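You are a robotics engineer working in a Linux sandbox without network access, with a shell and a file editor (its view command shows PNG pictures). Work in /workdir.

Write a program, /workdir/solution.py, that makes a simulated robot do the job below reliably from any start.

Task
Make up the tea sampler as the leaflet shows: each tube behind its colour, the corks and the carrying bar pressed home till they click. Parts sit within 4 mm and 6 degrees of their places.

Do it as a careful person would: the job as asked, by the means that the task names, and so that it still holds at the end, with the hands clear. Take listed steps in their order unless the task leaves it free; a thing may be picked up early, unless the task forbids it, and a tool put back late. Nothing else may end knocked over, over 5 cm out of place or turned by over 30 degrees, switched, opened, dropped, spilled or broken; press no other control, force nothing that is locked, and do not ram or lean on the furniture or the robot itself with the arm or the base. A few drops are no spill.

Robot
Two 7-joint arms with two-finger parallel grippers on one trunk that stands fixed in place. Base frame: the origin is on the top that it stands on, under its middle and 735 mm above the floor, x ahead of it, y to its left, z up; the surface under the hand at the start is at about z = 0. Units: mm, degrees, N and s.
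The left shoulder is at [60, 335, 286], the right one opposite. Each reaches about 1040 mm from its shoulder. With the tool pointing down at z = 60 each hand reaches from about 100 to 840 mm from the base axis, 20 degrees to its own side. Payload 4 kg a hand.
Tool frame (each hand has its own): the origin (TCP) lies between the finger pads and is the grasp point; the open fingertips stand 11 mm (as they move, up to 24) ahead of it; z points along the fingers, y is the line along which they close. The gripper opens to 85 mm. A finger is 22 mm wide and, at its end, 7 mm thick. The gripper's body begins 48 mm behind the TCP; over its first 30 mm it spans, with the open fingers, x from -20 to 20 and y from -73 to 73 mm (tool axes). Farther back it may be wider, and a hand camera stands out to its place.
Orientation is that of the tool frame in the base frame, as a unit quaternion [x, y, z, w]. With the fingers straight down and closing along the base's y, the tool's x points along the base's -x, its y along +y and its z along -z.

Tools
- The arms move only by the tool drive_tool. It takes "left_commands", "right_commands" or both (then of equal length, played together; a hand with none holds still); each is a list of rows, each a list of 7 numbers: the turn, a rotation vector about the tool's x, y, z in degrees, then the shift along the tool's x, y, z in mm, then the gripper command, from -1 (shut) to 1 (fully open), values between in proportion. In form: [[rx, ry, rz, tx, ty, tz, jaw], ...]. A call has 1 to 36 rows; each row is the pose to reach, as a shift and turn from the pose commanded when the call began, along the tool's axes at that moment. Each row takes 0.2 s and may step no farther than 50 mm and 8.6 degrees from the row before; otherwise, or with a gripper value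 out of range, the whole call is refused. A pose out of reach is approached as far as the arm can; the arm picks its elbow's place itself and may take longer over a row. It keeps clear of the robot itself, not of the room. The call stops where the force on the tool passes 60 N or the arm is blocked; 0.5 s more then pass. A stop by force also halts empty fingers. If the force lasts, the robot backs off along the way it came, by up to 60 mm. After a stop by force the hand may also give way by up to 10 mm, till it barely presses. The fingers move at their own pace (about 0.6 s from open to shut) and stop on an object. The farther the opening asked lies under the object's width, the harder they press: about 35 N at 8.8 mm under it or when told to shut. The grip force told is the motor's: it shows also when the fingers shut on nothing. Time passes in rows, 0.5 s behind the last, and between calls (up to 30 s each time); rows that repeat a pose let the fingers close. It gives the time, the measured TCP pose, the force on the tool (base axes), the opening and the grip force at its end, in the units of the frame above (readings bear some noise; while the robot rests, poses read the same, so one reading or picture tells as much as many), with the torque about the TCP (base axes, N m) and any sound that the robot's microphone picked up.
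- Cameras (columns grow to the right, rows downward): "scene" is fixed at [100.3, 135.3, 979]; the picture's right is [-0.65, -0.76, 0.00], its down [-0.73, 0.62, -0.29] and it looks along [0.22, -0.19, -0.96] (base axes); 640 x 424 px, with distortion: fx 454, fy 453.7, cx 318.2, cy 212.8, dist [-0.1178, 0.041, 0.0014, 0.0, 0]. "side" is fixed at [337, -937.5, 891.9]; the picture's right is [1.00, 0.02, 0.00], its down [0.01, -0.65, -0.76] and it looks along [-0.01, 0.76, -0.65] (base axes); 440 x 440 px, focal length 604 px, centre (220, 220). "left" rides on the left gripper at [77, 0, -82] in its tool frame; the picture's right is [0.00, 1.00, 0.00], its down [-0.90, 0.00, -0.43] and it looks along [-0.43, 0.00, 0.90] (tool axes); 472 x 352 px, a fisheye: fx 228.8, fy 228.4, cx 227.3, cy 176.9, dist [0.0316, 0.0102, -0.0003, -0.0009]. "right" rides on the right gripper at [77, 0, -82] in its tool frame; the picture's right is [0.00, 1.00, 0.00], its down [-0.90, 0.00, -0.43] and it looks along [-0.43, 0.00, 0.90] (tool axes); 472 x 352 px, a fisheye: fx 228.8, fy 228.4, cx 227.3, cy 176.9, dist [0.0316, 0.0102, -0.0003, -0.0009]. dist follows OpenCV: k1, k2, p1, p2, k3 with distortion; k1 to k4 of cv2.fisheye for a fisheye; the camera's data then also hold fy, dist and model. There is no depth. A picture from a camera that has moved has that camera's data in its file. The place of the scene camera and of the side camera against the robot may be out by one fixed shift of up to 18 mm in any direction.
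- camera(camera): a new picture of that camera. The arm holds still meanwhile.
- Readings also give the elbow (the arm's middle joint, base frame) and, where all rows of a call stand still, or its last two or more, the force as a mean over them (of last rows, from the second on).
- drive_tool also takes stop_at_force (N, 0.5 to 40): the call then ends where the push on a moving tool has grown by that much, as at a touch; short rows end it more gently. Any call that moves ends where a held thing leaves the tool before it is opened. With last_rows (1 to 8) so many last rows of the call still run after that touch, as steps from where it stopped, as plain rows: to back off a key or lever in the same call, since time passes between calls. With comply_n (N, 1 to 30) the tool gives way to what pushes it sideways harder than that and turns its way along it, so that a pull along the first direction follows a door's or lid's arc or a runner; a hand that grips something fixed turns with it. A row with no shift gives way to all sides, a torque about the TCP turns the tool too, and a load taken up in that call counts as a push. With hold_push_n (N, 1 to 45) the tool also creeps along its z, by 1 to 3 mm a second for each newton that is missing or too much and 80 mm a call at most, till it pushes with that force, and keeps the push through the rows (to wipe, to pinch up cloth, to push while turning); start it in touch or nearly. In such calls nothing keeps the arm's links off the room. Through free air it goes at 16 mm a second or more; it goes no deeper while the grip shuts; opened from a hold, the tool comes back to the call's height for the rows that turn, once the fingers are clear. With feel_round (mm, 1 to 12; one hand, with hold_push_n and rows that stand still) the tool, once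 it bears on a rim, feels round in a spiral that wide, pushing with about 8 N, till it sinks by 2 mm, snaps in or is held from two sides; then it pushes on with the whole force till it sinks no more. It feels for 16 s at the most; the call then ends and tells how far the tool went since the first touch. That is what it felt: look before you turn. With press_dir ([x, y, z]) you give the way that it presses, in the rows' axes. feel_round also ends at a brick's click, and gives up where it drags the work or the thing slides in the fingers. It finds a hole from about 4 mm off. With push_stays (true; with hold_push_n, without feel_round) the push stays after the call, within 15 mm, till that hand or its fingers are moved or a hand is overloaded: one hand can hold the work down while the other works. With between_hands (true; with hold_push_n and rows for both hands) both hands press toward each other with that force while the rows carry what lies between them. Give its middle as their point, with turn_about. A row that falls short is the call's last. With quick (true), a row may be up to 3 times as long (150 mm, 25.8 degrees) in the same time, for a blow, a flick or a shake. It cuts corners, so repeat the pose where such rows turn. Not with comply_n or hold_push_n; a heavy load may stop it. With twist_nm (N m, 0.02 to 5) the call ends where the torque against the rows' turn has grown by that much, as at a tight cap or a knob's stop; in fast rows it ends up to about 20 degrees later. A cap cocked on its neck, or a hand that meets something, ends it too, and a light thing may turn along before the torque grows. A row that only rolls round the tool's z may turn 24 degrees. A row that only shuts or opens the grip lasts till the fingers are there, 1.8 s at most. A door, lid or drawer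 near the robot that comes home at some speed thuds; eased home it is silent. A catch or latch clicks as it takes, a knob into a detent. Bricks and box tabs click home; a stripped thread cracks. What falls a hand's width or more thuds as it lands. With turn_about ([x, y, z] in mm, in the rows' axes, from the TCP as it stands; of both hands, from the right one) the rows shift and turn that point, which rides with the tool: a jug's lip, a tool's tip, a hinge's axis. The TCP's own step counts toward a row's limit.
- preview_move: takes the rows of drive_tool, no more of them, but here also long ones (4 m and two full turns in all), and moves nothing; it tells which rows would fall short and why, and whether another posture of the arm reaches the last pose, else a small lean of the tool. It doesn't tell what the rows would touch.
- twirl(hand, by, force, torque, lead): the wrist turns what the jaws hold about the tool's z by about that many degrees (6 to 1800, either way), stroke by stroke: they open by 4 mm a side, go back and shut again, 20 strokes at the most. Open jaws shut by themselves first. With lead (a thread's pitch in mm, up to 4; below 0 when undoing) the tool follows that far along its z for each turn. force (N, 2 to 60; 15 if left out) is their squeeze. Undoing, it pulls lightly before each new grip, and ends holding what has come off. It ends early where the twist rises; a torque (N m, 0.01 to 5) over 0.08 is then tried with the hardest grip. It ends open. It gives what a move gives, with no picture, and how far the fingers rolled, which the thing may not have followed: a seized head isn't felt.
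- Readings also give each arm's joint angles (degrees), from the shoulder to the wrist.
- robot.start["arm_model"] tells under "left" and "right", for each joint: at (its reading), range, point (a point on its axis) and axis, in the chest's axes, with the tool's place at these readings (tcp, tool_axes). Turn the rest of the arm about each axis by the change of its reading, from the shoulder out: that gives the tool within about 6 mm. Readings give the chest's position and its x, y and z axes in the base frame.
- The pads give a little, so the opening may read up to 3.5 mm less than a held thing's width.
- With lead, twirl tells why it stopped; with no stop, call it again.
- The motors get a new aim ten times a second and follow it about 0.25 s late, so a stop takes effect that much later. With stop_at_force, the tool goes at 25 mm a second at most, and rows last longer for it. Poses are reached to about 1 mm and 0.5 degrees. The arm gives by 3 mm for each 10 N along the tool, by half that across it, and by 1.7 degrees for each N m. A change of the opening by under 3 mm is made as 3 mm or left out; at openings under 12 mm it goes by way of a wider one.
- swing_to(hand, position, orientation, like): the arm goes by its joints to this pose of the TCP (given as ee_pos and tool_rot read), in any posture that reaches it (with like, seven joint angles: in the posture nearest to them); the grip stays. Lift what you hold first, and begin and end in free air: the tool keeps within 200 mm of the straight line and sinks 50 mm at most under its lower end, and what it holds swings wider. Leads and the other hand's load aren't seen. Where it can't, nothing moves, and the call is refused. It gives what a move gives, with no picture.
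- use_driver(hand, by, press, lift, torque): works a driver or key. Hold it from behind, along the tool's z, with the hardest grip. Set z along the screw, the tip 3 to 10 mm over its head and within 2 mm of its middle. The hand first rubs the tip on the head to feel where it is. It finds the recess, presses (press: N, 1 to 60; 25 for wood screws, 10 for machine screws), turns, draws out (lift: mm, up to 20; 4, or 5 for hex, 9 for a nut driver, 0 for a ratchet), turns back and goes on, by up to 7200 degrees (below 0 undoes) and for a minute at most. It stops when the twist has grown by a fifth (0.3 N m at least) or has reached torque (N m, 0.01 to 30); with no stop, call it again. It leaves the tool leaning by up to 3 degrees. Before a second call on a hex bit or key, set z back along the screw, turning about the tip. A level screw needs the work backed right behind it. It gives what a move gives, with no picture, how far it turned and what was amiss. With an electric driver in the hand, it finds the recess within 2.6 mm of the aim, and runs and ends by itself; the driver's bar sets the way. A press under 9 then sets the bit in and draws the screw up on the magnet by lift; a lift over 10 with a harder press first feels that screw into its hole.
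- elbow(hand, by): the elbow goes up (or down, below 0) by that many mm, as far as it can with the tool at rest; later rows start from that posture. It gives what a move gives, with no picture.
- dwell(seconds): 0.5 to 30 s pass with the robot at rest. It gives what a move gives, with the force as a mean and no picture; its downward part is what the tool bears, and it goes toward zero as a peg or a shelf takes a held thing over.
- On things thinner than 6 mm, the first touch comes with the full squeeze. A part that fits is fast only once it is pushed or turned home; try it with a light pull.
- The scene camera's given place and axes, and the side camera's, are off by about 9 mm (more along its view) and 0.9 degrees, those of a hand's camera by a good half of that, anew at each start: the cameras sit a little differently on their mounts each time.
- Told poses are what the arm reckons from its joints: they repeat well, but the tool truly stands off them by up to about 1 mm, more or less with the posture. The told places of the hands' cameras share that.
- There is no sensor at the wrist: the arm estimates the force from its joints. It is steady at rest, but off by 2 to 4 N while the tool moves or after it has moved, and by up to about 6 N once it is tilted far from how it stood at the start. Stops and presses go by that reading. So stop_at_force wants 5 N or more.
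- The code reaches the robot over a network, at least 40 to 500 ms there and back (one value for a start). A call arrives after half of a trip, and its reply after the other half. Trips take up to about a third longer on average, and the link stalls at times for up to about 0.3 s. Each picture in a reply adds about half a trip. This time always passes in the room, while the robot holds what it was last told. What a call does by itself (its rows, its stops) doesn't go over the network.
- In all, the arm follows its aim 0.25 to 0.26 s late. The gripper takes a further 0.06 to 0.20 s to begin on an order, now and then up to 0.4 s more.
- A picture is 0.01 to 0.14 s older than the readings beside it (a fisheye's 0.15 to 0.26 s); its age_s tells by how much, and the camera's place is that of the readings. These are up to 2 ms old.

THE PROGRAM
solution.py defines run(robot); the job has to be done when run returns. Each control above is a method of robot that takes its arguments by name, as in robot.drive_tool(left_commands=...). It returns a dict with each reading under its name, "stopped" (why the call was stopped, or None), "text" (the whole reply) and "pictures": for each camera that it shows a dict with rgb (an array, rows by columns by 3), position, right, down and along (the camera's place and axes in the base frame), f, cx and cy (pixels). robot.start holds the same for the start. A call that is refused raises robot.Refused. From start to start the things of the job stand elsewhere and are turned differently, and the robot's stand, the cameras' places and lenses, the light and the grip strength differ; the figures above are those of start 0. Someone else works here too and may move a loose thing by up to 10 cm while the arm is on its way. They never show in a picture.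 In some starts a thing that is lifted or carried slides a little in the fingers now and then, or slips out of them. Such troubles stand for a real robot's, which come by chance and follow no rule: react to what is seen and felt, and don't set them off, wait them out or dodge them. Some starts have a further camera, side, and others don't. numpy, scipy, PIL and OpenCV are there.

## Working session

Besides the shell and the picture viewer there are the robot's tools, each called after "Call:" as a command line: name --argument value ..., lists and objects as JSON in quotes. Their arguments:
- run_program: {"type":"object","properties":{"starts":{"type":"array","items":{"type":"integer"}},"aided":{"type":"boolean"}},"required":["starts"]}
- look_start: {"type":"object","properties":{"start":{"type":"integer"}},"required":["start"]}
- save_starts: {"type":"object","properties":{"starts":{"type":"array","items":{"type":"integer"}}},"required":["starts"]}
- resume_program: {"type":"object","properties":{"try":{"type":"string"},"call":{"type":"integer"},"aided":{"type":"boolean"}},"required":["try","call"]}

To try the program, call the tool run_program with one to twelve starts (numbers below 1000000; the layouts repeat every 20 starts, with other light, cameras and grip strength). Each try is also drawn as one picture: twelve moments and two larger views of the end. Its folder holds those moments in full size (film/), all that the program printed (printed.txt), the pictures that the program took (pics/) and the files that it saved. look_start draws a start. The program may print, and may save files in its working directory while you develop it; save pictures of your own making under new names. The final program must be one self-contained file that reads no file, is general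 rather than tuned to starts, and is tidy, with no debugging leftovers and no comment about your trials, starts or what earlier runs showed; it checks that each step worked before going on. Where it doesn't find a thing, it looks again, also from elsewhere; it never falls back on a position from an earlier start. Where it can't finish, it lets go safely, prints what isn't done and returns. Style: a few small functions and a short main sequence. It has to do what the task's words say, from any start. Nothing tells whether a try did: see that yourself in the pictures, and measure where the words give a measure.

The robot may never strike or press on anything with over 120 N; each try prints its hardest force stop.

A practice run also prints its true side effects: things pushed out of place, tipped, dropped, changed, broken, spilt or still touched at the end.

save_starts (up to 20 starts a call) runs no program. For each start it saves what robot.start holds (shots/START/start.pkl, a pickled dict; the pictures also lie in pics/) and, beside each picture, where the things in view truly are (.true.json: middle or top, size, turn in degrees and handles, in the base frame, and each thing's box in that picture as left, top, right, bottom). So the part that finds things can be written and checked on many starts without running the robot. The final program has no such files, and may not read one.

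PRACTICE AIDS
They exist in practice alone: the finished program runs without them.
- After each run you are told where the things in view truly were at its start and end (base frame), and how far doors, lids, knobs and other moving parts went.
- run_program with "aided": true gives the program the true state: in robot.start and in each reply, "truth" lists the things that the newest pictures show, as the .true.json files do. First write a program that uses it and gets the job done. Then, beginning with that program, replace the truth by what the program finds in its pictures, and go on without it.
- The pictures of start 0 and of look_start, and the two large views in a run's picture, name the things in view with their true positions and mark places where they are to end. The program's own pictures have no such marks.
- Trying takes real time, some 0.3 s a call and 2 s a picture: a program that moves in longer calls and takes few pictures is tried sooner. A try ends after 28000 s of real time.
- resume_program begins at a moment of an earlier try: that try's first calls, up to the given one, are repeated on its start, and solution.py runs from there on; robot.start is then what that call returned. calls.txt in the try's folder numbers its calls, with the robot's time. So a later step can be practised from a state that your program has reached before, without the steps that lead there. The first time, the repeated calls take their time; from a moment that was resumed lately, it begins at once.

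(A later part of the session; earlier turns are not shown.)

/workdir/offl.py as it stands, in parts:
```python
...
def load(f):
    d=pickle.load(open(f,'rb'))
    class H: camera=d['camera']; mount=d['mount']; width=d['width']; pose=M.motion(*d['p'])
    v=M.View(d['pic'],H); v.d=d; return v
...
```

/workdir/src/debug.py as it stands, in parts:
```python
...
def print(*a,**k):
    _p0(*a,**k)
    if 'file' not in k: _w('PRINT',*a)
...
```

View /workdir/runs/061_start224/film.png

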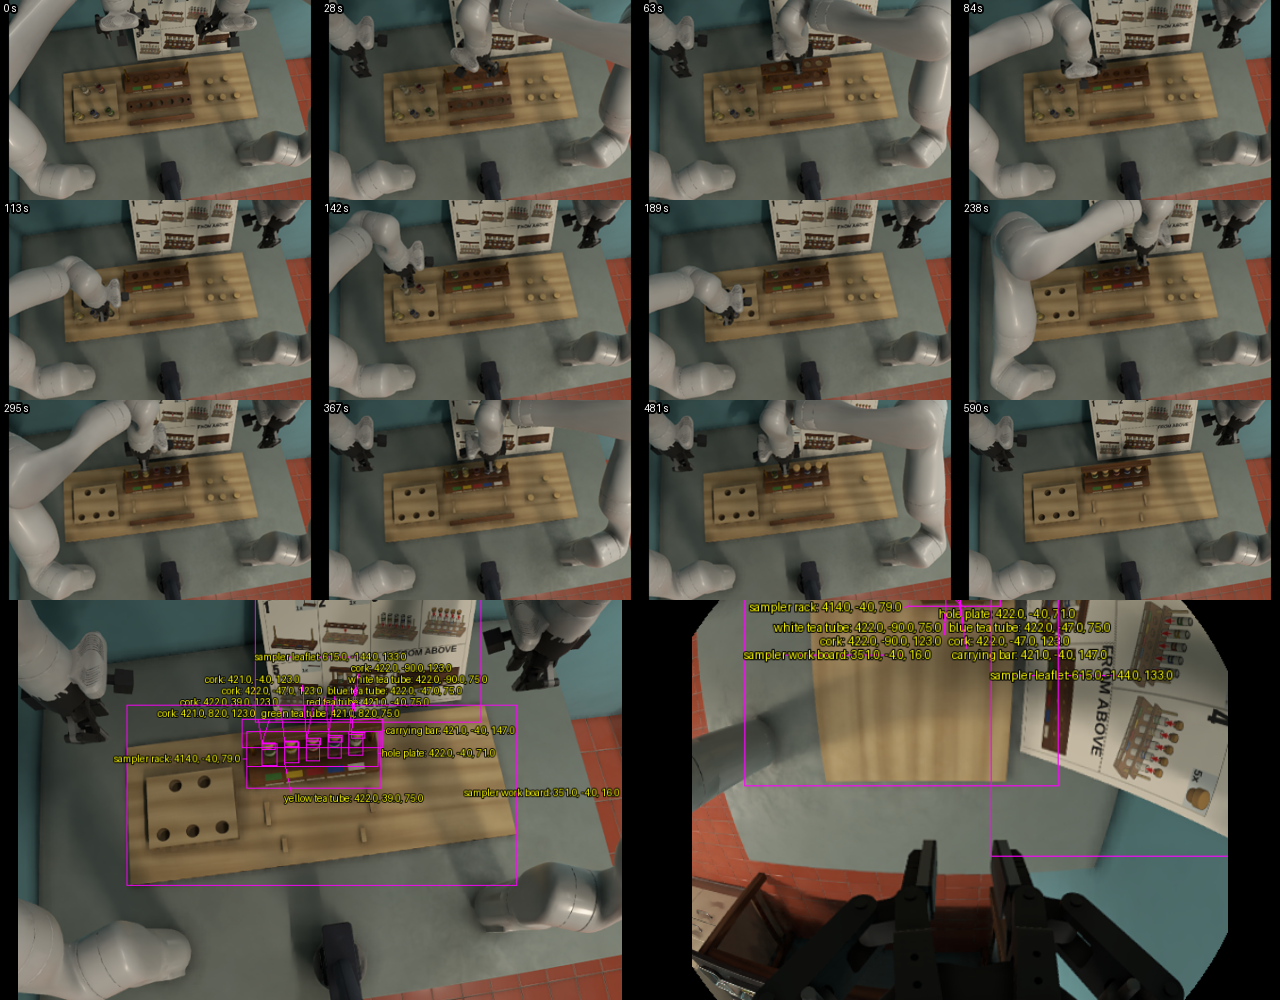

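```bash
cd /workdir; awk '$1>165{printf "%s:%s:%s ", $1,$2,substr($4,1,2)}' runs/062_start232/calls.txt; echo; python3 - <<'EOF'
import glob,json,numpy as np
for f in sorted(glob.glob('runs/062_start232/pics/*_right.json')):
    d=json.load(open(f)); n=int(f.split('/')[-1][:3])
    if n>190: print(n,np.round(d['position']).astype(int).tolist(),end=' | ')
EOF
```

```text
166:275.6:dr 167:277.7:dr 168:279.1:dr 169:280.6:dr 170:282.3:dr 171:284.7:dr 172:288.1:dr 173:288.3:ca 174:289.5:dr 175:291.4:dr 176:295.8:dr 177:299.2:dr 178:300.8:dr 179:302.3:dr 180:303.7:sw 181:304.9:dr 182:305.1:ca 183:307.7:dr 184:309.5:sw 185:310.4:sw 186:312.5:dr 187:312.6:ca 188:314.8:dr 189:314.9:ca 190:316.4:dr 191:321.9:dr 192:322.1:ca 193:323.9:dr 194:326.0:dr 195:327.5:dr 196:328.7:dr 197:330.4:dr 198:332.1:dr 199:333.1:dr 200:333.3:ca 201:334.5:dr 202:336.8:dr 203:341.2:dr 204:342.6:dr 205:344.4:dr 206:346.3:dr 207:348.2:dr 208:349.7:dr 209:351.1:sw 210:352.4:dr 211:352.5:ca 212:354.7:dr 213:354.9:ca 214:357.0:dr 215:357.2:ca 216:359.1:dr 217:364.5:dr 218:364.7:ca 219:366.7:dr 220:367.9:dr 221:373.4:dr 222:373.6:ca 223:375.4:dr 224:377.5:dr 225:378.8:dr 226:380.2:dr 227:381.9:dr 228:384.2:dr 229:385.2:dr 230:385.4:ca 231:386.6:dr 232:388.8:dr 233:393.3:dr 234:394.9:dr 235:396.7:dr 236:398.6:dr 237:400.5:dr 238:402.0:dr 239:403.8:sw 240:405.1:dr 241:405.3:ca 242:407.6:dr 243:407.8:ca 244:409.9:dr 245:410.1:ca 246:411.8:dr 247:417.3:dr 248:417.4:ca 249:419.4:dr 250:421.5:dr 251:422.9:dr 252:424.4:dr 253:426.1:dr 254:427.9:dr 255:429.0:dr 256:429.2:ca 257:430.3:dr 258:432.6:dr 259:437.1:dr 260:438.6:dr 261:440.4:dr 262:442.3:dr 263:444.2:dr 264:445.7:dr 265:447.1:sw 266:448.4:dr 267:448.5:ca 268:450.9:dr 269:451.1:ca 270:453.2:dr 271:453.4:ca 272:454.9:dr 273:460.3:dr 274:460.5:ca 275:462.5:dr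 276:464.6:dr 277:466.0:dr 278:467.3:dr 279:468.9:dr 280:471.6:dr 281:472.7:dr 282:472.9:ca 283:474.0:dr 284:476.3:dr 285:478.2:dr 286:479.3:dr 287:480.2:sw 288:481.3:dr 289:482.3:dr 290:482.5:ca 291:483.7:dr 292:485.9:dr 293:490.4:dr 294:491.9:dr 295:493.8:dr 296:495.6:dr 297:497.7:dr 298:499.2:dr 299:501.1:sw 300:502.4:dr 301:502.6:ca 302:505.1:dr 303:505.3:ca 304:507.4:dr 305:507.6:ca 306:509.7:dr 307:515.1:dr 308:515.3:ca 309:517.2:dr 310:519.4:dr 311:524.9:dr 312:525.1:ca 313:527.0:dr 314:529.3:dr 315:529.5:ca 316:531.6:dr 317:531.8:ca 318:534.4:dr 319:534.5:ca 320:536.7:dr 321:536.9:ca 322:539.8:dr 323:545.2:dr 324:545.4:ca 325:547.4:dr 326:551.6:dr 327:557.1:dr 328:557.2:ca 329:559.2:dr 330:563.3:dr 331:563.5:ca 332:565.6:dr 333:565.8:ca 334:568.4:dr 335:568.5:ca 336:570.7:dr 337:570.9:ca 338:573.2:dr 339:573.4:ca 340:575.5:dr 341:575.7:ca 342:577.9:dr 343:583.4:dr 344:583.6:ca 345:585.6:dr 346:589.9:dr 347:594.3:dr 348:599.8:dr 349:599.9:ca 350:602.0:dr 351:604.1:dr 352:605.7:dr 353:607.1:dr 354:608.8:dr 355:612.7:dr 356:616.5:dr 357:617.6:dr 358:617.9:ca 359:619.0:dr 360:621.3:dr 361:624.9:dr 362:626.1:dr 363:627.0:sw 364:628.1:dr 365:629.1:dr 366:629.3:ca 367:630.5:dr 368:632.7:dr 369:636.4:dr 370:637.6:dr 371:638.5:sw 372:639.6:dr 373:640.6:dr 374:640.8:ca 375:642.0:dr 376:644.2:dr 377:648.7:dr 378:650.3:dr 379:652.1:dr 380:654.0:dr 381:655.9:dr 382:657.3:dr 383:660.7:sw 384:661.9:dr 385:662.1:ca 386:664.3:dr 387:664.4:ca 388:666.6:dr 389:666.8:ca 390:669.4:dr 391:669.6:ca 392:670.8:dr 393:676.1:dr 394:676.2:ca 395:679.1:dr 396:681.2:dr 397:682.6:dr 398:684.1:dr 399:685.8:dr 400:687.0:dr 401:687.2:ca 402:689.0:dr 403:690.6:dr 404:695.1:dr 405:696.6:dr 406:698.5:dr 407:700.4:dr 408:702.2:dr 409:704.1:dr 410:705.4:dr 411:706.4:sw 412:707.4:dr 413:707.6:ca 414:710.4:dr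 415:712.4:sw 
221 [355, -216, 321] | 223 [409, -194, 321] | 227 [380, -159, 166] | 235 [420, -15, 281] | 247 [420, -15, 281] | 249 [356, -217, 322] | 251 [410, -194, 321] | 255 [301, -128, 166] | 259 [300, -189, 167] | 268 [421, 28, 281] | 280 [421, 28, 282] | 282 [354, -216, 321] | 284 [410, -195, 321] | 287 [358, -94, 166] | 296 [421, 70, 282] | 307 [422, 72, 280] | 310 [356, -217, 321] | 312 [410, -194, 322] | 315 [380, -219, 166] | 323 [422, 113, 282] | 332 [422, 114, 281] | 344 [421, 114, 281] | 346 [354, -216, 321] | 348 [409, -194, 322] | 351 [248, -243, 173] | 355 [330, -44, 166] | 359 [325, -267, 341] | 361 [379, -244, 341] | 363 [296, 0, 341] | 365 [351, 22, 341] | 368 [248, -244, 172] | 372 [369, 114, 166] | 376 [386, -166, 361] | 378 [440, -145, 361] | 380 [356, 99, 361] | 382 [411, 120, 362] | 384 [295, -131, 362] | 386 [350, -109, 362] | 389 [246, -238, 167] | 395 [247, -377, 173] | 404 [421, 150, 287] | 413 [421, 150, 286] | 421 [421, 150, 286] | 433 [421, 156, 281] | 435 [266, 49, 321] | 437 [321, 71, 321] | 439 [240, 71, 281] | 442 [241, 96, 170] | 449 [291, 72, 281] | 462 [421, 70, 312] | 
```

```bash
cd /workdir && cmp solution.py src/main.py && echo same && wc -l solution.py && ls runs/062_start232/pics | sed -n 1,200p | tr '\n' ' ' && cat runs/062_start232/printed.txt | tail -30
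```

```text
same
874 solution.py
000_left.json 000_left.png 000_right.json 000_right.png 000_scene.json 000_scene.png 000_side.json 000_side.png 010_right.json 010_right.png 012_right.json 012_right.png 014_right.json 014_right.png 017_right.json 017_right.png 019_right.json 019_right.png 022_right.json 022_right.png 024_right.json 024_right.png 026_right.json 026_right.png 029_right.json 029_right.png 031_right.json 031_right.png 035_right.json 035_right.png 044_right.json 044_right.png 056_right.json 056_right.png 062_left.json 062_left.png 065_left.json 065_left.png 067_left.json 067_left.png 069_left.json 069_left.png 072_left.json 072_left.png 074_left.json 074_left.png 076_left.json 076_left.png 079_left.json 079_left.png 081_left.json 081_left.png 085_left.json 085_left.png 095_left.json 095_left.png 106_left.json 106_left.png 108_left.json 108_left.png 110_left.json 110_left.png 114_left.json 114_left.png 123_left.json 123_left.png 134_left.json 134_left.png 136_left.json 136_left.png 139_left.json 139_left.png 142_left.json 142_left.png 151_left.json 151_left.png 162_left.json 162_left.png 164_left.json 164_left.png 166_left.json 166_left.png 170_left.json 170_left.png 179_left.json 179_left.png 189_left.json 189_left.png 191_left.json 191_left.png 193_left.json 193_left.png 197_left.json 197_left.png 205_left.json 205_left.png 216_left.json 216_left.png 221_right.json 221_right.png 223_right.json 223_right.png 227_right.json 227_right.png 235_right.json 235_right.png 247_right.json 247_right.png 249_right.json 249_right.png 251_right.json 251_right.png 255_right.json 255_right.png 259_right.json 259_right.png 268_right.json 268_right.png 280_right.json 280_right.png 282_right.json 282_right.png 284_right.json 284_right.png 287_right.json 287_right.png 296_right.json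 296_right.png 307_right.json 307_right.png 310_right.json 310_right.png 312_right.json 312_right.png 315_right.json 315_right.png 323_right.json 323_right.png 332_right.json 332_right.png 344_right.json 344_right.png 346_right.json 346_right.png 348_right.json 348_right.png 351_right.json 351_right.png 355_right.json 355_right.png 359_right.json 359_right.png 361_right.json 361_right.png 363_right.json 363_right.png 365_right.json 365_right.png 368_right.json 368_right.png 372_right.json 372_right.png 376_right.json 376_right.png 378_right.json 378_right.png 380_right.json 380_right.png 382_right.json 382_right.png 384_right.json 384_right.png 386_right.json 386_right.png 389_right.json 389_right.png 395_right.json 395_right.png 404_right.json 404_right.png 413_right.json 413_right.png 421_right.json 421_right.png 433_right.json 433_right.png 435_right.json 435_right.png 437_right.json 437_right.png 439_right.json 439_right.png 442_right.json 442_right.png 449_right.json 449_right.png 462_right.json 462_right.png cork: none is in sight
cork: none is in sight
All parts are in their places.
```

```bash
cd /workdir && sed -n 1,460p solution.py
```

```text
"""Makes up the tea sampler: hole plate, five tubes, five corks, carrying bar.

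Parts are found by matching their outlines to the edges in the hand cameras' pictures. Each
camera is first calibrated on the rack's colour labels. Units are mm, degrees and N.
"""
from collections import namedtuple
from contextlib import suppress
from itertools import product

import cv2
import numpy as np
from scipy import ndimage
from scipy.spatial.transform import Rotation

# The kit. A part's frame lies in the middle of its top, with y along its length; the rack's
# lies in its middle pocket, with the labels toward -x.
BOARD_Z, RACK_Z, POST_TOP_Z = 9.0, 33.0, 149.0
SLOTS = 43.0 * np.arange(-2, 3)
POST_Y, LABEL_X = 118.0, -39.0
BASE, ROW = (-7.3, 42.5, 135.0), (0.0, 0.0, POST_Y)     # blocks: middle x, half width, half length
BAR_REST = (-180.3, 9.0, 130.0)
MIDFIELD, BOARD = (-70.3, 130.0, 380.0), (-70.3, 155.0, 405.0)      # well within the board, and just round it
FRONT, NEAR, LEFT, RIGHT, CORNER = (-110, 0), (-170, 0), (-80, 260), (-80, -265), (-170, -230)     # its areas
WALL_X = 17.6           # the middle of the plate's wall beside a hole
FINGER_REACH = 23.0     # the fingertips stand this far beyond the TCP
CLEAR_Z = 200.0         # an empty hand passes over everything at this height
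SWING_Z = 240.0         # and at this one it may also sink, as when the arm changes its posture
LEAST_REACH = 250.0     # the elbow can't fold the wrist nearer to the shoulder
FOOT_ROOM = 92.0        # nor can the fingers work nearer to the middle of the arm's foot


class Setback(Exception):
    """A step didn't work."""


# ---------------------------------------------------------------- poses (4 x 4 matrices)

def motion(x=0.0, y=0.0, z=0.0, rx=0.0, ry=0.0, rz=0.0):
    pose = np.eye(4)
    pose[:3, :3] = Rotation.from_rotvec([rx, ry, rz], degrees=True).as_matrix()
    pose[:3, 3] = x, y, z
    return pose


def carry(pose, points):
    return np.asarray(points) @ pose[:3, :3].T + pose[:3, 3]


def between(a, b):
    return np.linalg.inv(a) @ b


def change(a, b):
    """The arguments of the motion that leads from one pose to another."""
    step = between(a, b)
    return np.r_[step[:3, 3], Rotation.from_matrix(step[:3, :3]).as_rotvec(degrees=True)]


def heading(pose):
    return np.degrees(np.arctan2(-pose[0, 1], pose[1, 1]))


def leans(pose):
    return abs(pose[2, 0]) > np.sin(np.radians(8))


def level(pose, z, x=0.0, y=0.0, turn=0.0):
    """An upright pose at height z, shifted and turned in the plane of the given one."""
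    return motion(*pose[:2, 3], z, rz=heading(pose)) @ motion(x, y, rz=turn)


# ---------------------------------------------------------------- outlines: rows of point and direction

def line(a, b, gap):
    a, b = np.array(a, float), np.array(b, float)
    length = np.linalg.norm(b - a)
    count = max(3, int(length / gap))
    along = (np.arange(count)[:, None] + 1) / (count + 1)
    return np.hstack([a + along * (b - a), np.tile((b - a) / length, (count, 1))])


def box(x, y, z, width, length, gap_across, gap_along):
    corners = [(x + i * width / 2, y + j * length / 2, z) for i, j in ((1, 1), (-1, 1), (-1, -1), (1, -1))]
    return np.vstack([line(corners[k - 1], corners[k], gap_across if k % 2 else gap_along) for k in range(4)])


def ring(y, z, radius, count):
    a = np.arange(count) * 2 * np.pi / count
    return np.column_stack([radius * np.cos(a), y + radius * np.sin(a), 0 * a + z, -np.sin(a), np.cos(a), 0 * a])


def labels_outline(eye):
    return np.vstack([box(LABEL_X, y, 0, 14.4, 34.4, 3, 3) for y in SLOTS])


def plate_outline(eye):
    return np.vstack([box(0, 0, 0, 44, 260, 6, 6)] + [ring(y, 0, 13.3, 28) for y in SLOTS]
                     + [ring(y, 0, 4.5, 10) for y in (-POST_Y, POST_Y)])


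def tube_outline(eye):
    """The two edges of the colour band, as far as they face the eye; from right above, the rim too."""
    band = np.vstack([ring(0, z, 12.7, 40) for z in (-24, -42)])
    facing = ((eye[:2] - band[:, :2]) * band[:, :2]).sum(1) > 0
    return band[facing] if facing.any() else np.vstack([band, ring(0, 0, 12.3, 40)])


def cork_outline(eye):
    return ring(0, -1, 12.9, 36)


def cork_sketch(attitude, eye):
    """The rims and flanks of a turned cork that an eye sees, drawn on the level plane through its middle."""
    sight = eye @ attitude[:3, :3]
    side = np.array([-sight[1], sight[0]]) / np.hypot(*sight[:2])
    rims = [ring(0, z, radius, 30) for z, radius in ((12.2, 12.6), (-1, 13.4), (-1.2, 10.4), (-13, 9))]
    flanks = [line((*radius * side, z), (*radius * side, z - 13), 2.5)
              for z, radius in ((13, 13.2), (13, -13.2), (0, 10.1), (0, -10.1))]
    rows = np.vstack(rims + flanks)
    x, y, z = (rows[:, :3] + np.linspace(0.005, 0.1, 20)[:, None, None] * (sight - rows[:, :3])).T
    rows = rows[~np.any((abs(z) < 12) & (np.hypot(x, y) < np.where(z > -0.5, 12.5, 9.3)), 1)]
    rays = (carry(attitude, rows[:, :3] + k * rows[:, 3:]) - eye for k in (0, 0.1))
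    a, b = ((eye - ray * eye[2] / ray[:, 2:]) * [1, 1, 0] for ray in rays)
    return np.hstack([a, (b - a) / np.linalg.norm(b - a, axis=1, keepdims=True)])


def bar_outline(eye):
    return box(0, 0, -1.2, 17.8, 259.2, 1.5, 6)


def sockets_outline(eye):
    return np.vstack([ring(y, 0, 4, 12) for y in (-POST_Y, POST_Y)])


# match: the least score that counts as seen. width, opening: of the fingers on it and round it.
# depth: from top to foot. grip: the TCP above the top. rest_z, seat_z: the top as laid out and
# when home. entry_z: where the foot meets its place. areas: where to look, the likeliest first.
Part = namedtuple("Part", "name outline match long clicks width opening depth grip rest_z entry_z seat_z areas")
PLATE = Part("hole plate", plate_outline, 0.5, True, False, 44, 53, 8, 9, 25, POST_TOP_Z, 75, [FRONT])
TUBE = Part("tube", tube_outline, 0.3, False, False, 25, 39, 95, 1, 104, 75, 122, [LEFT])
CORK = Part("cork", cork_outline, 0.32, False, True, 27, 40, 26, 10, 35, 122, 136, [RIGHT, FRONT, CORNER])
BAR = Part("carrying bar", bar_outline, 0.55, True, True, 18, 32, 17, 9, 34, POST_TOP_Z, 155.5, [NEAR, RIGHT])

# Other holds, for parts that have fallen.
PLATE_BY_WALL = PLATE._replace(width=9.5, opening=24)      # one finger goes into the middle hole
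LYING_CORK = CORK._replace(width=30, opening=43, grip=5)
CORK_BY_PLUG = CORK._replace(width=20, grip=12)
BAR_BY_EDGE = BAR._replace(grip=18.5)


# ---------------------------------------------------------------- seeing

def camera_pose(picture):
    pose = motion(*picture["position"])
    pose[:3, :3] = Rotation.from_matrix(np.column_stack([picture[k] for k in ("right", "down", "along")])).as_matrix()
    return pose


class View:
    """A picture from a hand's camera, with the hand's pose and opening at that moment."""

    def __init__(self, picture, hand):
        self.lens, self.rgb = picture, picture["rgb"].astype(np.float32)
        self.camera, self.mount, self.opening = hand.camera, hand.mount, hand.width
        self.hand = camera_pose(picture) @ np.linalg.inv(hand.camera)
        self.hand[:3, 3] = hand.pose[:3, 3]

    @property
    def pose(self):
        return self.hand @ self.camera @ motion(*self.mount)

    def project(self, points):
        q = carry(np.linalg.inv(self.pose), points)
        off_axis = np.hypot(q[..., 0], q[..., 1]) + 1e-9
        angle = np.arctan2(off_axis, q[..., 2])
        gain = angle * np.polyval([*self.lens["dist"][::-1], 1], angle ** 2) / off_axis
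        return np.stack([self.lens["cx"] + self.lens["f"] * gain * q[..., 0],
                         self.lens["cy"] + self.lens["fy"] * gain * q[..., 1]], -1)

    def visible(self, points):
        """Which points lie in the picture and not behind the gripper."""
        pixels = self.project(points)
        seen = np.all((pixels > 5) & (pixels < np.array(self.rgb.shape[1::-1]) - 6), -1)
        seen &= np.linalg.norm(pixels - [self.lens["cx"], self.lens["cy"]], axis=-1) < 1.04 * self.lens["f"]
        eye = between(self.hand, self.pose)[:3, 3]
        rays = carry(np.linalg.inv(self.hand), points) - eye
        for x in (-12, 0, 12):
            share = (x - eye[0]) / np.maximum(rays[..., 0], 1e-6)
            aside = abs(eye[1] + share * rays[..., 1]) - self.opening / 2
            up = eye[2] + share * rays[..., 2] + 25.5 - 12 * (self.opening / 85) ** 2
            finger = (up > 0) & (aside > -1) & (aside < 11 + 1.2 * np.maximum(up - 20, 0))
            seen &= ~((share < 1) & (finger | (up > 72)))
        return seen

    def colours(self, pixels):
        return np.stack([ndimage.map_coordinates(self.rgb[..., c], [pixels[..., 1], pixels[..., 0]], order=1)
                         for c in range(3)], -1)

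    def edge_field(self, grid):
        """Edges on a grid of points, as complex numbers: twice their direction, and of size 1 if clear."""
        flat = cv2.remap(np.log(self.rgb + 25), self.project(grid).astype(np.float32), None, cv2.INTER_LINEAR)
        flat = cv2.GaussianBlur(flat, None, 0.8)
        slope = np.gradient(flat, axis=0) + 1j * np.gradient(flat, axis=1)
        return self.visible(grid) * (slope ** 2).sum(-1) / ((abs(slope) ** 2).sum(-1) + 0.025 ** 2)

    def trace(self, outline, pose, reach):
        """Outline points with an edge within reach, its pixels and normals, and how many were tried."""
        rows = outline(between(pose, self.pose)[:3, 3])
        rows = rows[self.visible(carry(pose, rows[:, :3]))]
        pixels = self.project(carry(pose, rows[:, :3]))
        along = self.project(carry(pose, rows[:, :3] + 0.1 * rows[:, 3:])) - pixels
        along /= np.linalg.norm(along, axis=1, keepdims=True) + 1e-12
        normal = along[:, ::-1] * [1, -1]
        steps = np.arange(-reach - 1, reach + 1.1, 0.5)
        across = pixels[:, None] + normal[:, None] * steps[:, None]
        profile = np.log(sum(self.colours(across + k * along[:, None]) for k in (-1, 0, 1)) / 3 + 60)
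        slope = np.linalg.norm(ndimage.gaussian_filter1d(profile, 1.2, 1, order=1, mode="nearest"), axis=2)
        peak = np.argmax(slope[:, 2:-2], 1) + 2
        a, b, c = (slope[np.arange(len(peak)), peak + k] for k in (-1, 0, 1))
        offset = steps[peak] + 0.25 * (a - c) / np.minimum(a - 2 * b + c, -1e-9)
        found = (b >= a) & (b >= c) & (b > 0.01)
        return rows[found, :3], (pixels + normal * offset[:, None])[found], normal[found], len(rows)


def search(views, outline, around, span, turns=(0,), count=1, cell=1.0):
    """The best places for an outline within span (x, y) of a pose and level with it, with scores."""
    rows = outline(np.array([0.0, 0.0, 1e4]))
    half = int(np.linalg.norm(rows[:, :2], axis=1).max() / cell) + 2
    xs, ys = (cell * np.arange(-int(s / cell) - half, int(s / cell) + half + 1) for s in span)
    grid = np.stack(np.meshgrid(xs, ys, [0.0], indexing="ij"), -1)[:, :, 0]
    scores = np.zeros((len(turns), len(xs), len(ys)), np.float32)
    for z in np.unique(rows[:, 2]):
        field = sum(view.edge_field(carry(around, grid + [0, 0, z])) for view in views) / len(views)
        layer = rows[rows[:, 2] == z]
        for score, turn in zip(scores, turns):
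            spin = np.exp(1j * np.radians(turn))
            spots = (layer[:, 0] + 1j * layer[:, 1]) * spin / cell + half * (1 + 1j)
            kernel = np.zeros((2 * half + 1,) * 2, complex)
            np.add.at(kernel, (np.rint(spots.real).astype(int), np.rint(spots.imag).astype(int)),
                      -((layer[:, 3] + 1j * layer[:, 4]) * spin) ** 2 / len(rows))
            for side in (np.real, np.imag):
                score += cv2.filter2D(np.float32(side(field)), -1, np.float32(side(kernel)))
    scores, grid = scores[:, half:-half, half:-half], grid[half:-half, half:-half]
    places = []
    for _ in range(count):
        k, i, j = np.unravel_index(np.argmax(scores), scores.shape)
        places.append((around @ motion(*grid[i, j], rz=turns[k]), float(scores[k, i, j])))
        scores[:, np.linalg.norm(grid - grid[i, j], axis=-1) < 26] = -1
    return places


def solve(misfit, start, slack, tolerance):
    """Robust least squares. Each unknown is held to zero within about its slack; no slack fixes it."""
    slack, x = np.array(slack, float), np.array(start, float)
    free = np.flatnonzero(slack)
    hold = slack[free] ** -2.0
    for _ in range(4):
        errors = misfit(x)
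        slopes = np.column_stack([(misfit(x + 1e-3 * np.eye(len(x))[k]) - errors) / 1e-3 for k in free])
        weighted = slopes.T / (1 + (errors / tolerance) ** 2)
        x[free] -= np.linalg.solve(weighted @ slopes + np.diag(hold), weighted @ errors + hold * x[free])
    return x


def edge_errors(views, traces, pose):
    return np.concatenate([((view.project(carry(pose, points)) - pixels) * normals).sum(1)
                           for view, (points, pixels, normals, _) in zip(views, traces)])


def refine(views, outline, pose, slack):
    """Fits a pose to the edges, with slack on its own axes. Also gives the share of the outline that fits."""
    shift = np.zeros(6)
    for reach in (3, 2, 2):
        traces = [view.trace(outline, pose @ motion(*shift), reach) for view in views]
        shift = solve(lambda x: edge_errors(views, traces, pose @ motion(*x)), shift, slack, reach / 5)
    pose = pose @ motion(*shift)
    return pose, np.sum(abs(edge_errors(views, traces, pose)) < 0.7) / max(30, sum(trace[3] for trace in traces))


def locate(views, outline, around, span, slack, turns=(0,), lifts=(0,), rolls=(0,), cell=1.0):
    """The outline's exact pose near a guess, and its score."""
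    places = [search(views, outline, around @ motion(z=lift, ry=roll), span, turns, cell=cell)[0]
              for lift, roll in product(lifts, rolls)]
    pose, score = max(places, key=lambda place: place[1])
    return refine(views, outline, pose, slack)[0], score


def cork_posture(view, guess):
    """A cork's lean (0 if upright, 180 on its head), its level pose with x along it, and the score."""
    middle = guess @ motion(z=-CORK.depth / 2)
    eye = between(middle, view.pose)[:3, 3]
    fits = []
    for lean, turn in [(0, 0), (180, 0), *product((71, 94), range(0, 360, 15))]:
        sketch = cork_sketch(motion(rz=turn) @ motion(ry=-lean), eye)
        pose, score = search([view], lambda _: sketch, middle, (22, 22), cell=0.55)[0]
        fits.append((score * len(sketch) ** 0.4, lean, level(pose, guess[2, 3], turn=turn), score))
    return max(fits, key=lambda fit: fit[0])[1:]


def tints(view, points):
    """Colours apart from their brightness."""
    logs = np.log(view.colours(view.project(points)) + 12)
    return logs - logs.mean(-1, keepdims=True)


def slot_by_colour(view, tube, label_tints):
    """The slot whose label has the colour of the tube's band, or None."""
    eye = between(tube, view.pose)[:2, 3]
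    band = np.vstack([ring(0, z, 12.7, 40)[:, :3] for z in (-29, -33, -37)])
    band = band[band[:, :2] @ eye > 0.7 * 12.7 * np.linalg.norm(eye)]
    gaps = np.percentile(np.linalg.norm(tints(view, carry(tube, band))[:, None] - label_tints, axis=2), 35, axis=0)
    return SLOTS[np.argmin(gaps)] if gaps.min() < 0.3 else None


# ---------------------------------------------------------------- moving

class Hand:
    """One arm. In its poses the wrist lies toward z, the camera toward -x, and the fingers close along y."""

    TOOL = motion(ry=180)

    def __init__(self, robot, side, turn):
        self.robot, self.side, self.turn = robot, side, turn
        self.reply = robot.start
        self.aim, self.adrift, self.opening = self.pose, True, 85.0
        self.camera = between(self.pose, camera_pose(robot.start["pictures"][side]))
        self.mount = np.zeros(6)
        arm = robot.start["arm_model"][side]
        self.shoulder = np.add(robot.start["chest position"], arm["point"][1])
        self.wrist = [0, 0, np.linalg.norm(np.subtract(arm["tcp"], arm["point"][5]))]
        self.rack = self.label_tints = self.held_width = self.taken_at = None
        self.clicked = False

    @property
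    def pose(self):
        tool = motion(*self.reply[self.side + "_ee_pos"])
        tool[:3, :3] = Rotation.from_quat(self.reply[self.side + "_tool_rot"]).as_matrix()
        return tool @ self.TOOL

    @property
    def joints(self):
        return list(self.reply[self.side + "_joint angles"])

    @property
    def width(self):
        return self.reply[self.side + "_grip_width"]

    def reach(self, pose):
        return np.linalg.norm(carry(pose, self.wrist) - self.shoulder)

    def from_foot(self, pose):
        return np.linalg.norm(pose[:2, 3] - self.shoulder[:2])

    def outward(self, pose):
        x, y = (carry(pose, self.wrist) - self.shoulder)[:2]
        return np.sign(self.turn) * np.degrees(np.arctan2(y, x))

    def roll(self, pose):
        """Roughly the last joint's angle at a pose. For a little beyond its end, the elbow makes up."""
        return (80 + self.outward(pose) + np.sign(self.turn) * (self.turn - heading(pose)) + 160) % 360 - 160

    def twist(self, pose):
        """How far the hand is turned inward from its usual heading, by the way that the last joint can go."""
        return self.roll(pose) - 80 - self.outward(pose)

    def elbow_up(self, pose):
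        """Rough joint angles for a pose that keep the elbow away from the robot's surroundings."""
        return [-15 - self.outward(pose), 20, -20, 100, 10, 65, self.roll(pose)]

    def call(self, control, **arguments):
        try:
            return getattr(self.robot, control)(**arguments)
        except self.robot.Refused as refusal:
            raise Setback(f"{control} was refused: {refusal}")

    def look(self):
        return View(self.call("camera", camera=self.side)["pictures"][self.side], self)

    def move(self, goal=None, opening=None, step=40.0, rest=1, **guard):
        """Goes straight to a pose. With a guard it may end at a touch; else it has to arrive."""
        goal = self.aim if goal is None else goal
        if opening is not None:
            self.opening, self.held_width = opening, None
        way = np.roll(change(self.aim @ self.TOOL, goal @ self.TOOL), 3)
        count = int(np.ceil(max(1, np.linalg.norm(way[:3]) / 7.5, np.linalg.norm(way[3:]) / step)))
        rows = [[*(way * min(1, k / count)).tolist(), self.opening / 42.5 - 1] for k in range(1, count + rest + 1)]
        self.reply = self.call("drive_tool", **{self.side + "_commands": rows}, **guard)
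        self.clicked |= any(word in self.reply["text"].partition("heard:")[2] for word in ("snap", "click"))
        stopped = self.reply["stopped"]
        short = not self.adrift and np.linalg.norm((self.pose - goal)[:3, 3]) > 6
        self.adrift |= bool(stopped or short or "hold_push_n" in guard)
        self.aim = self.pose if self.adrift else goal
        if self.held_width and (self.width < self.held_width - 3 or "left the tool" in (stopped or "")):
            self.held_width = None
            raise Setback("it slipped from the fingers")
        if not guard and (stopped or short):
            raise Setback(stopped or f"the {self.side} arm fell short")

    def creep(self, goal, opening=None):
        """Goes slowly to a pose among other things, none of which it should touch."""
        self.move(goal, opening, step=15, stop_at_force=12)
        if self.adrift:
            raise Setback("something is in the hand's way")

    def push(self, force):
        """Presses straight down, however the hand is tilted."""
        down = -(self.aim @ self.TOOL)[2, :3]
        self.move(rest=5, hold_push_n=force, press_dir=down.tolist())

    def let_go(self):
        self.move(opening=self.width + 12, rest=2)

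    def swing(self, goal):
        """Goes to a pose by the joints, which sets the arm's aim anew and, if the hand is empty, its posture."""
        tool = goal @ self.TOOL
        self.reply = self.call("swing_to", hand=self.side, position=tool[:3, 3].tolist(),
                               orientation=Rotation.from_matrix(tool[:3, :3]).as_quat().tolist(),
                               like=self.joints if self.held_width else self.elbow_up(goal))
        self.aim, self.adrift = goal, False

    def rise(self, z):
        """Goes straight up. After a touch the arm's aim is uncertain, so up there it is set anew."""
        if self.adrift and not self.held_width:
            z = max(z, SWING_Z)
        if self.aim[2, 3] < z - 2:
            self.move(motion(z=z - self.aim[2, 3]) @ self.aim)
        if self.adrift:
            self.swing(motion(z=max(0, z - self.aim[2, 3])) @ self.aim)

    def travel(self, goal, opening=None, clear=CLEAR_Z):
        """Goes to a pose by way of a height that is clear of the kit."""
        self.rise(clear)
        above = motion(z=max(0, clear - goal[2, 3])) @ goal
        twist = self.twist(goal) - self.twist(self.aim)
        if abs(twist) > 170:
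            self.move(motion(*(self.aim + above)[:3, 3] / 2, rz=heading(self.aim) - np.sign(self.turn) * twist / 2))
        self.move(above, opening)
        if goal[2, 3] < clear - 2:
            self.creep(goal)

    def park(self):
        self.travel(level(self.rack, 300, 0, 340 * np.sign(self.turn), self.turn))
        self.swing(self.aim)
        self.adrift = True


# ---------------------------------------------------------------- finding things

def sight_rack(view, around, span):
    """The rack's rough pose, or None."""
    rack, score = locate([view], labels_outline, level(around, RACK_Z), span, [9, 9, 0, 0, 0, 3],
                         turns=range(-45, 46, 3), cell=2.0)
    return rack if score > 0.76 else None


def find_rack(left, right):
    """Looks at the pictures from the start, then from further places."""
    ahead = motion(400)
    for hand in (left, right):
        rack = sight_rack(View(hand.robot.start["pictures"][hand.side], hand), ahead, (250, 350))
```

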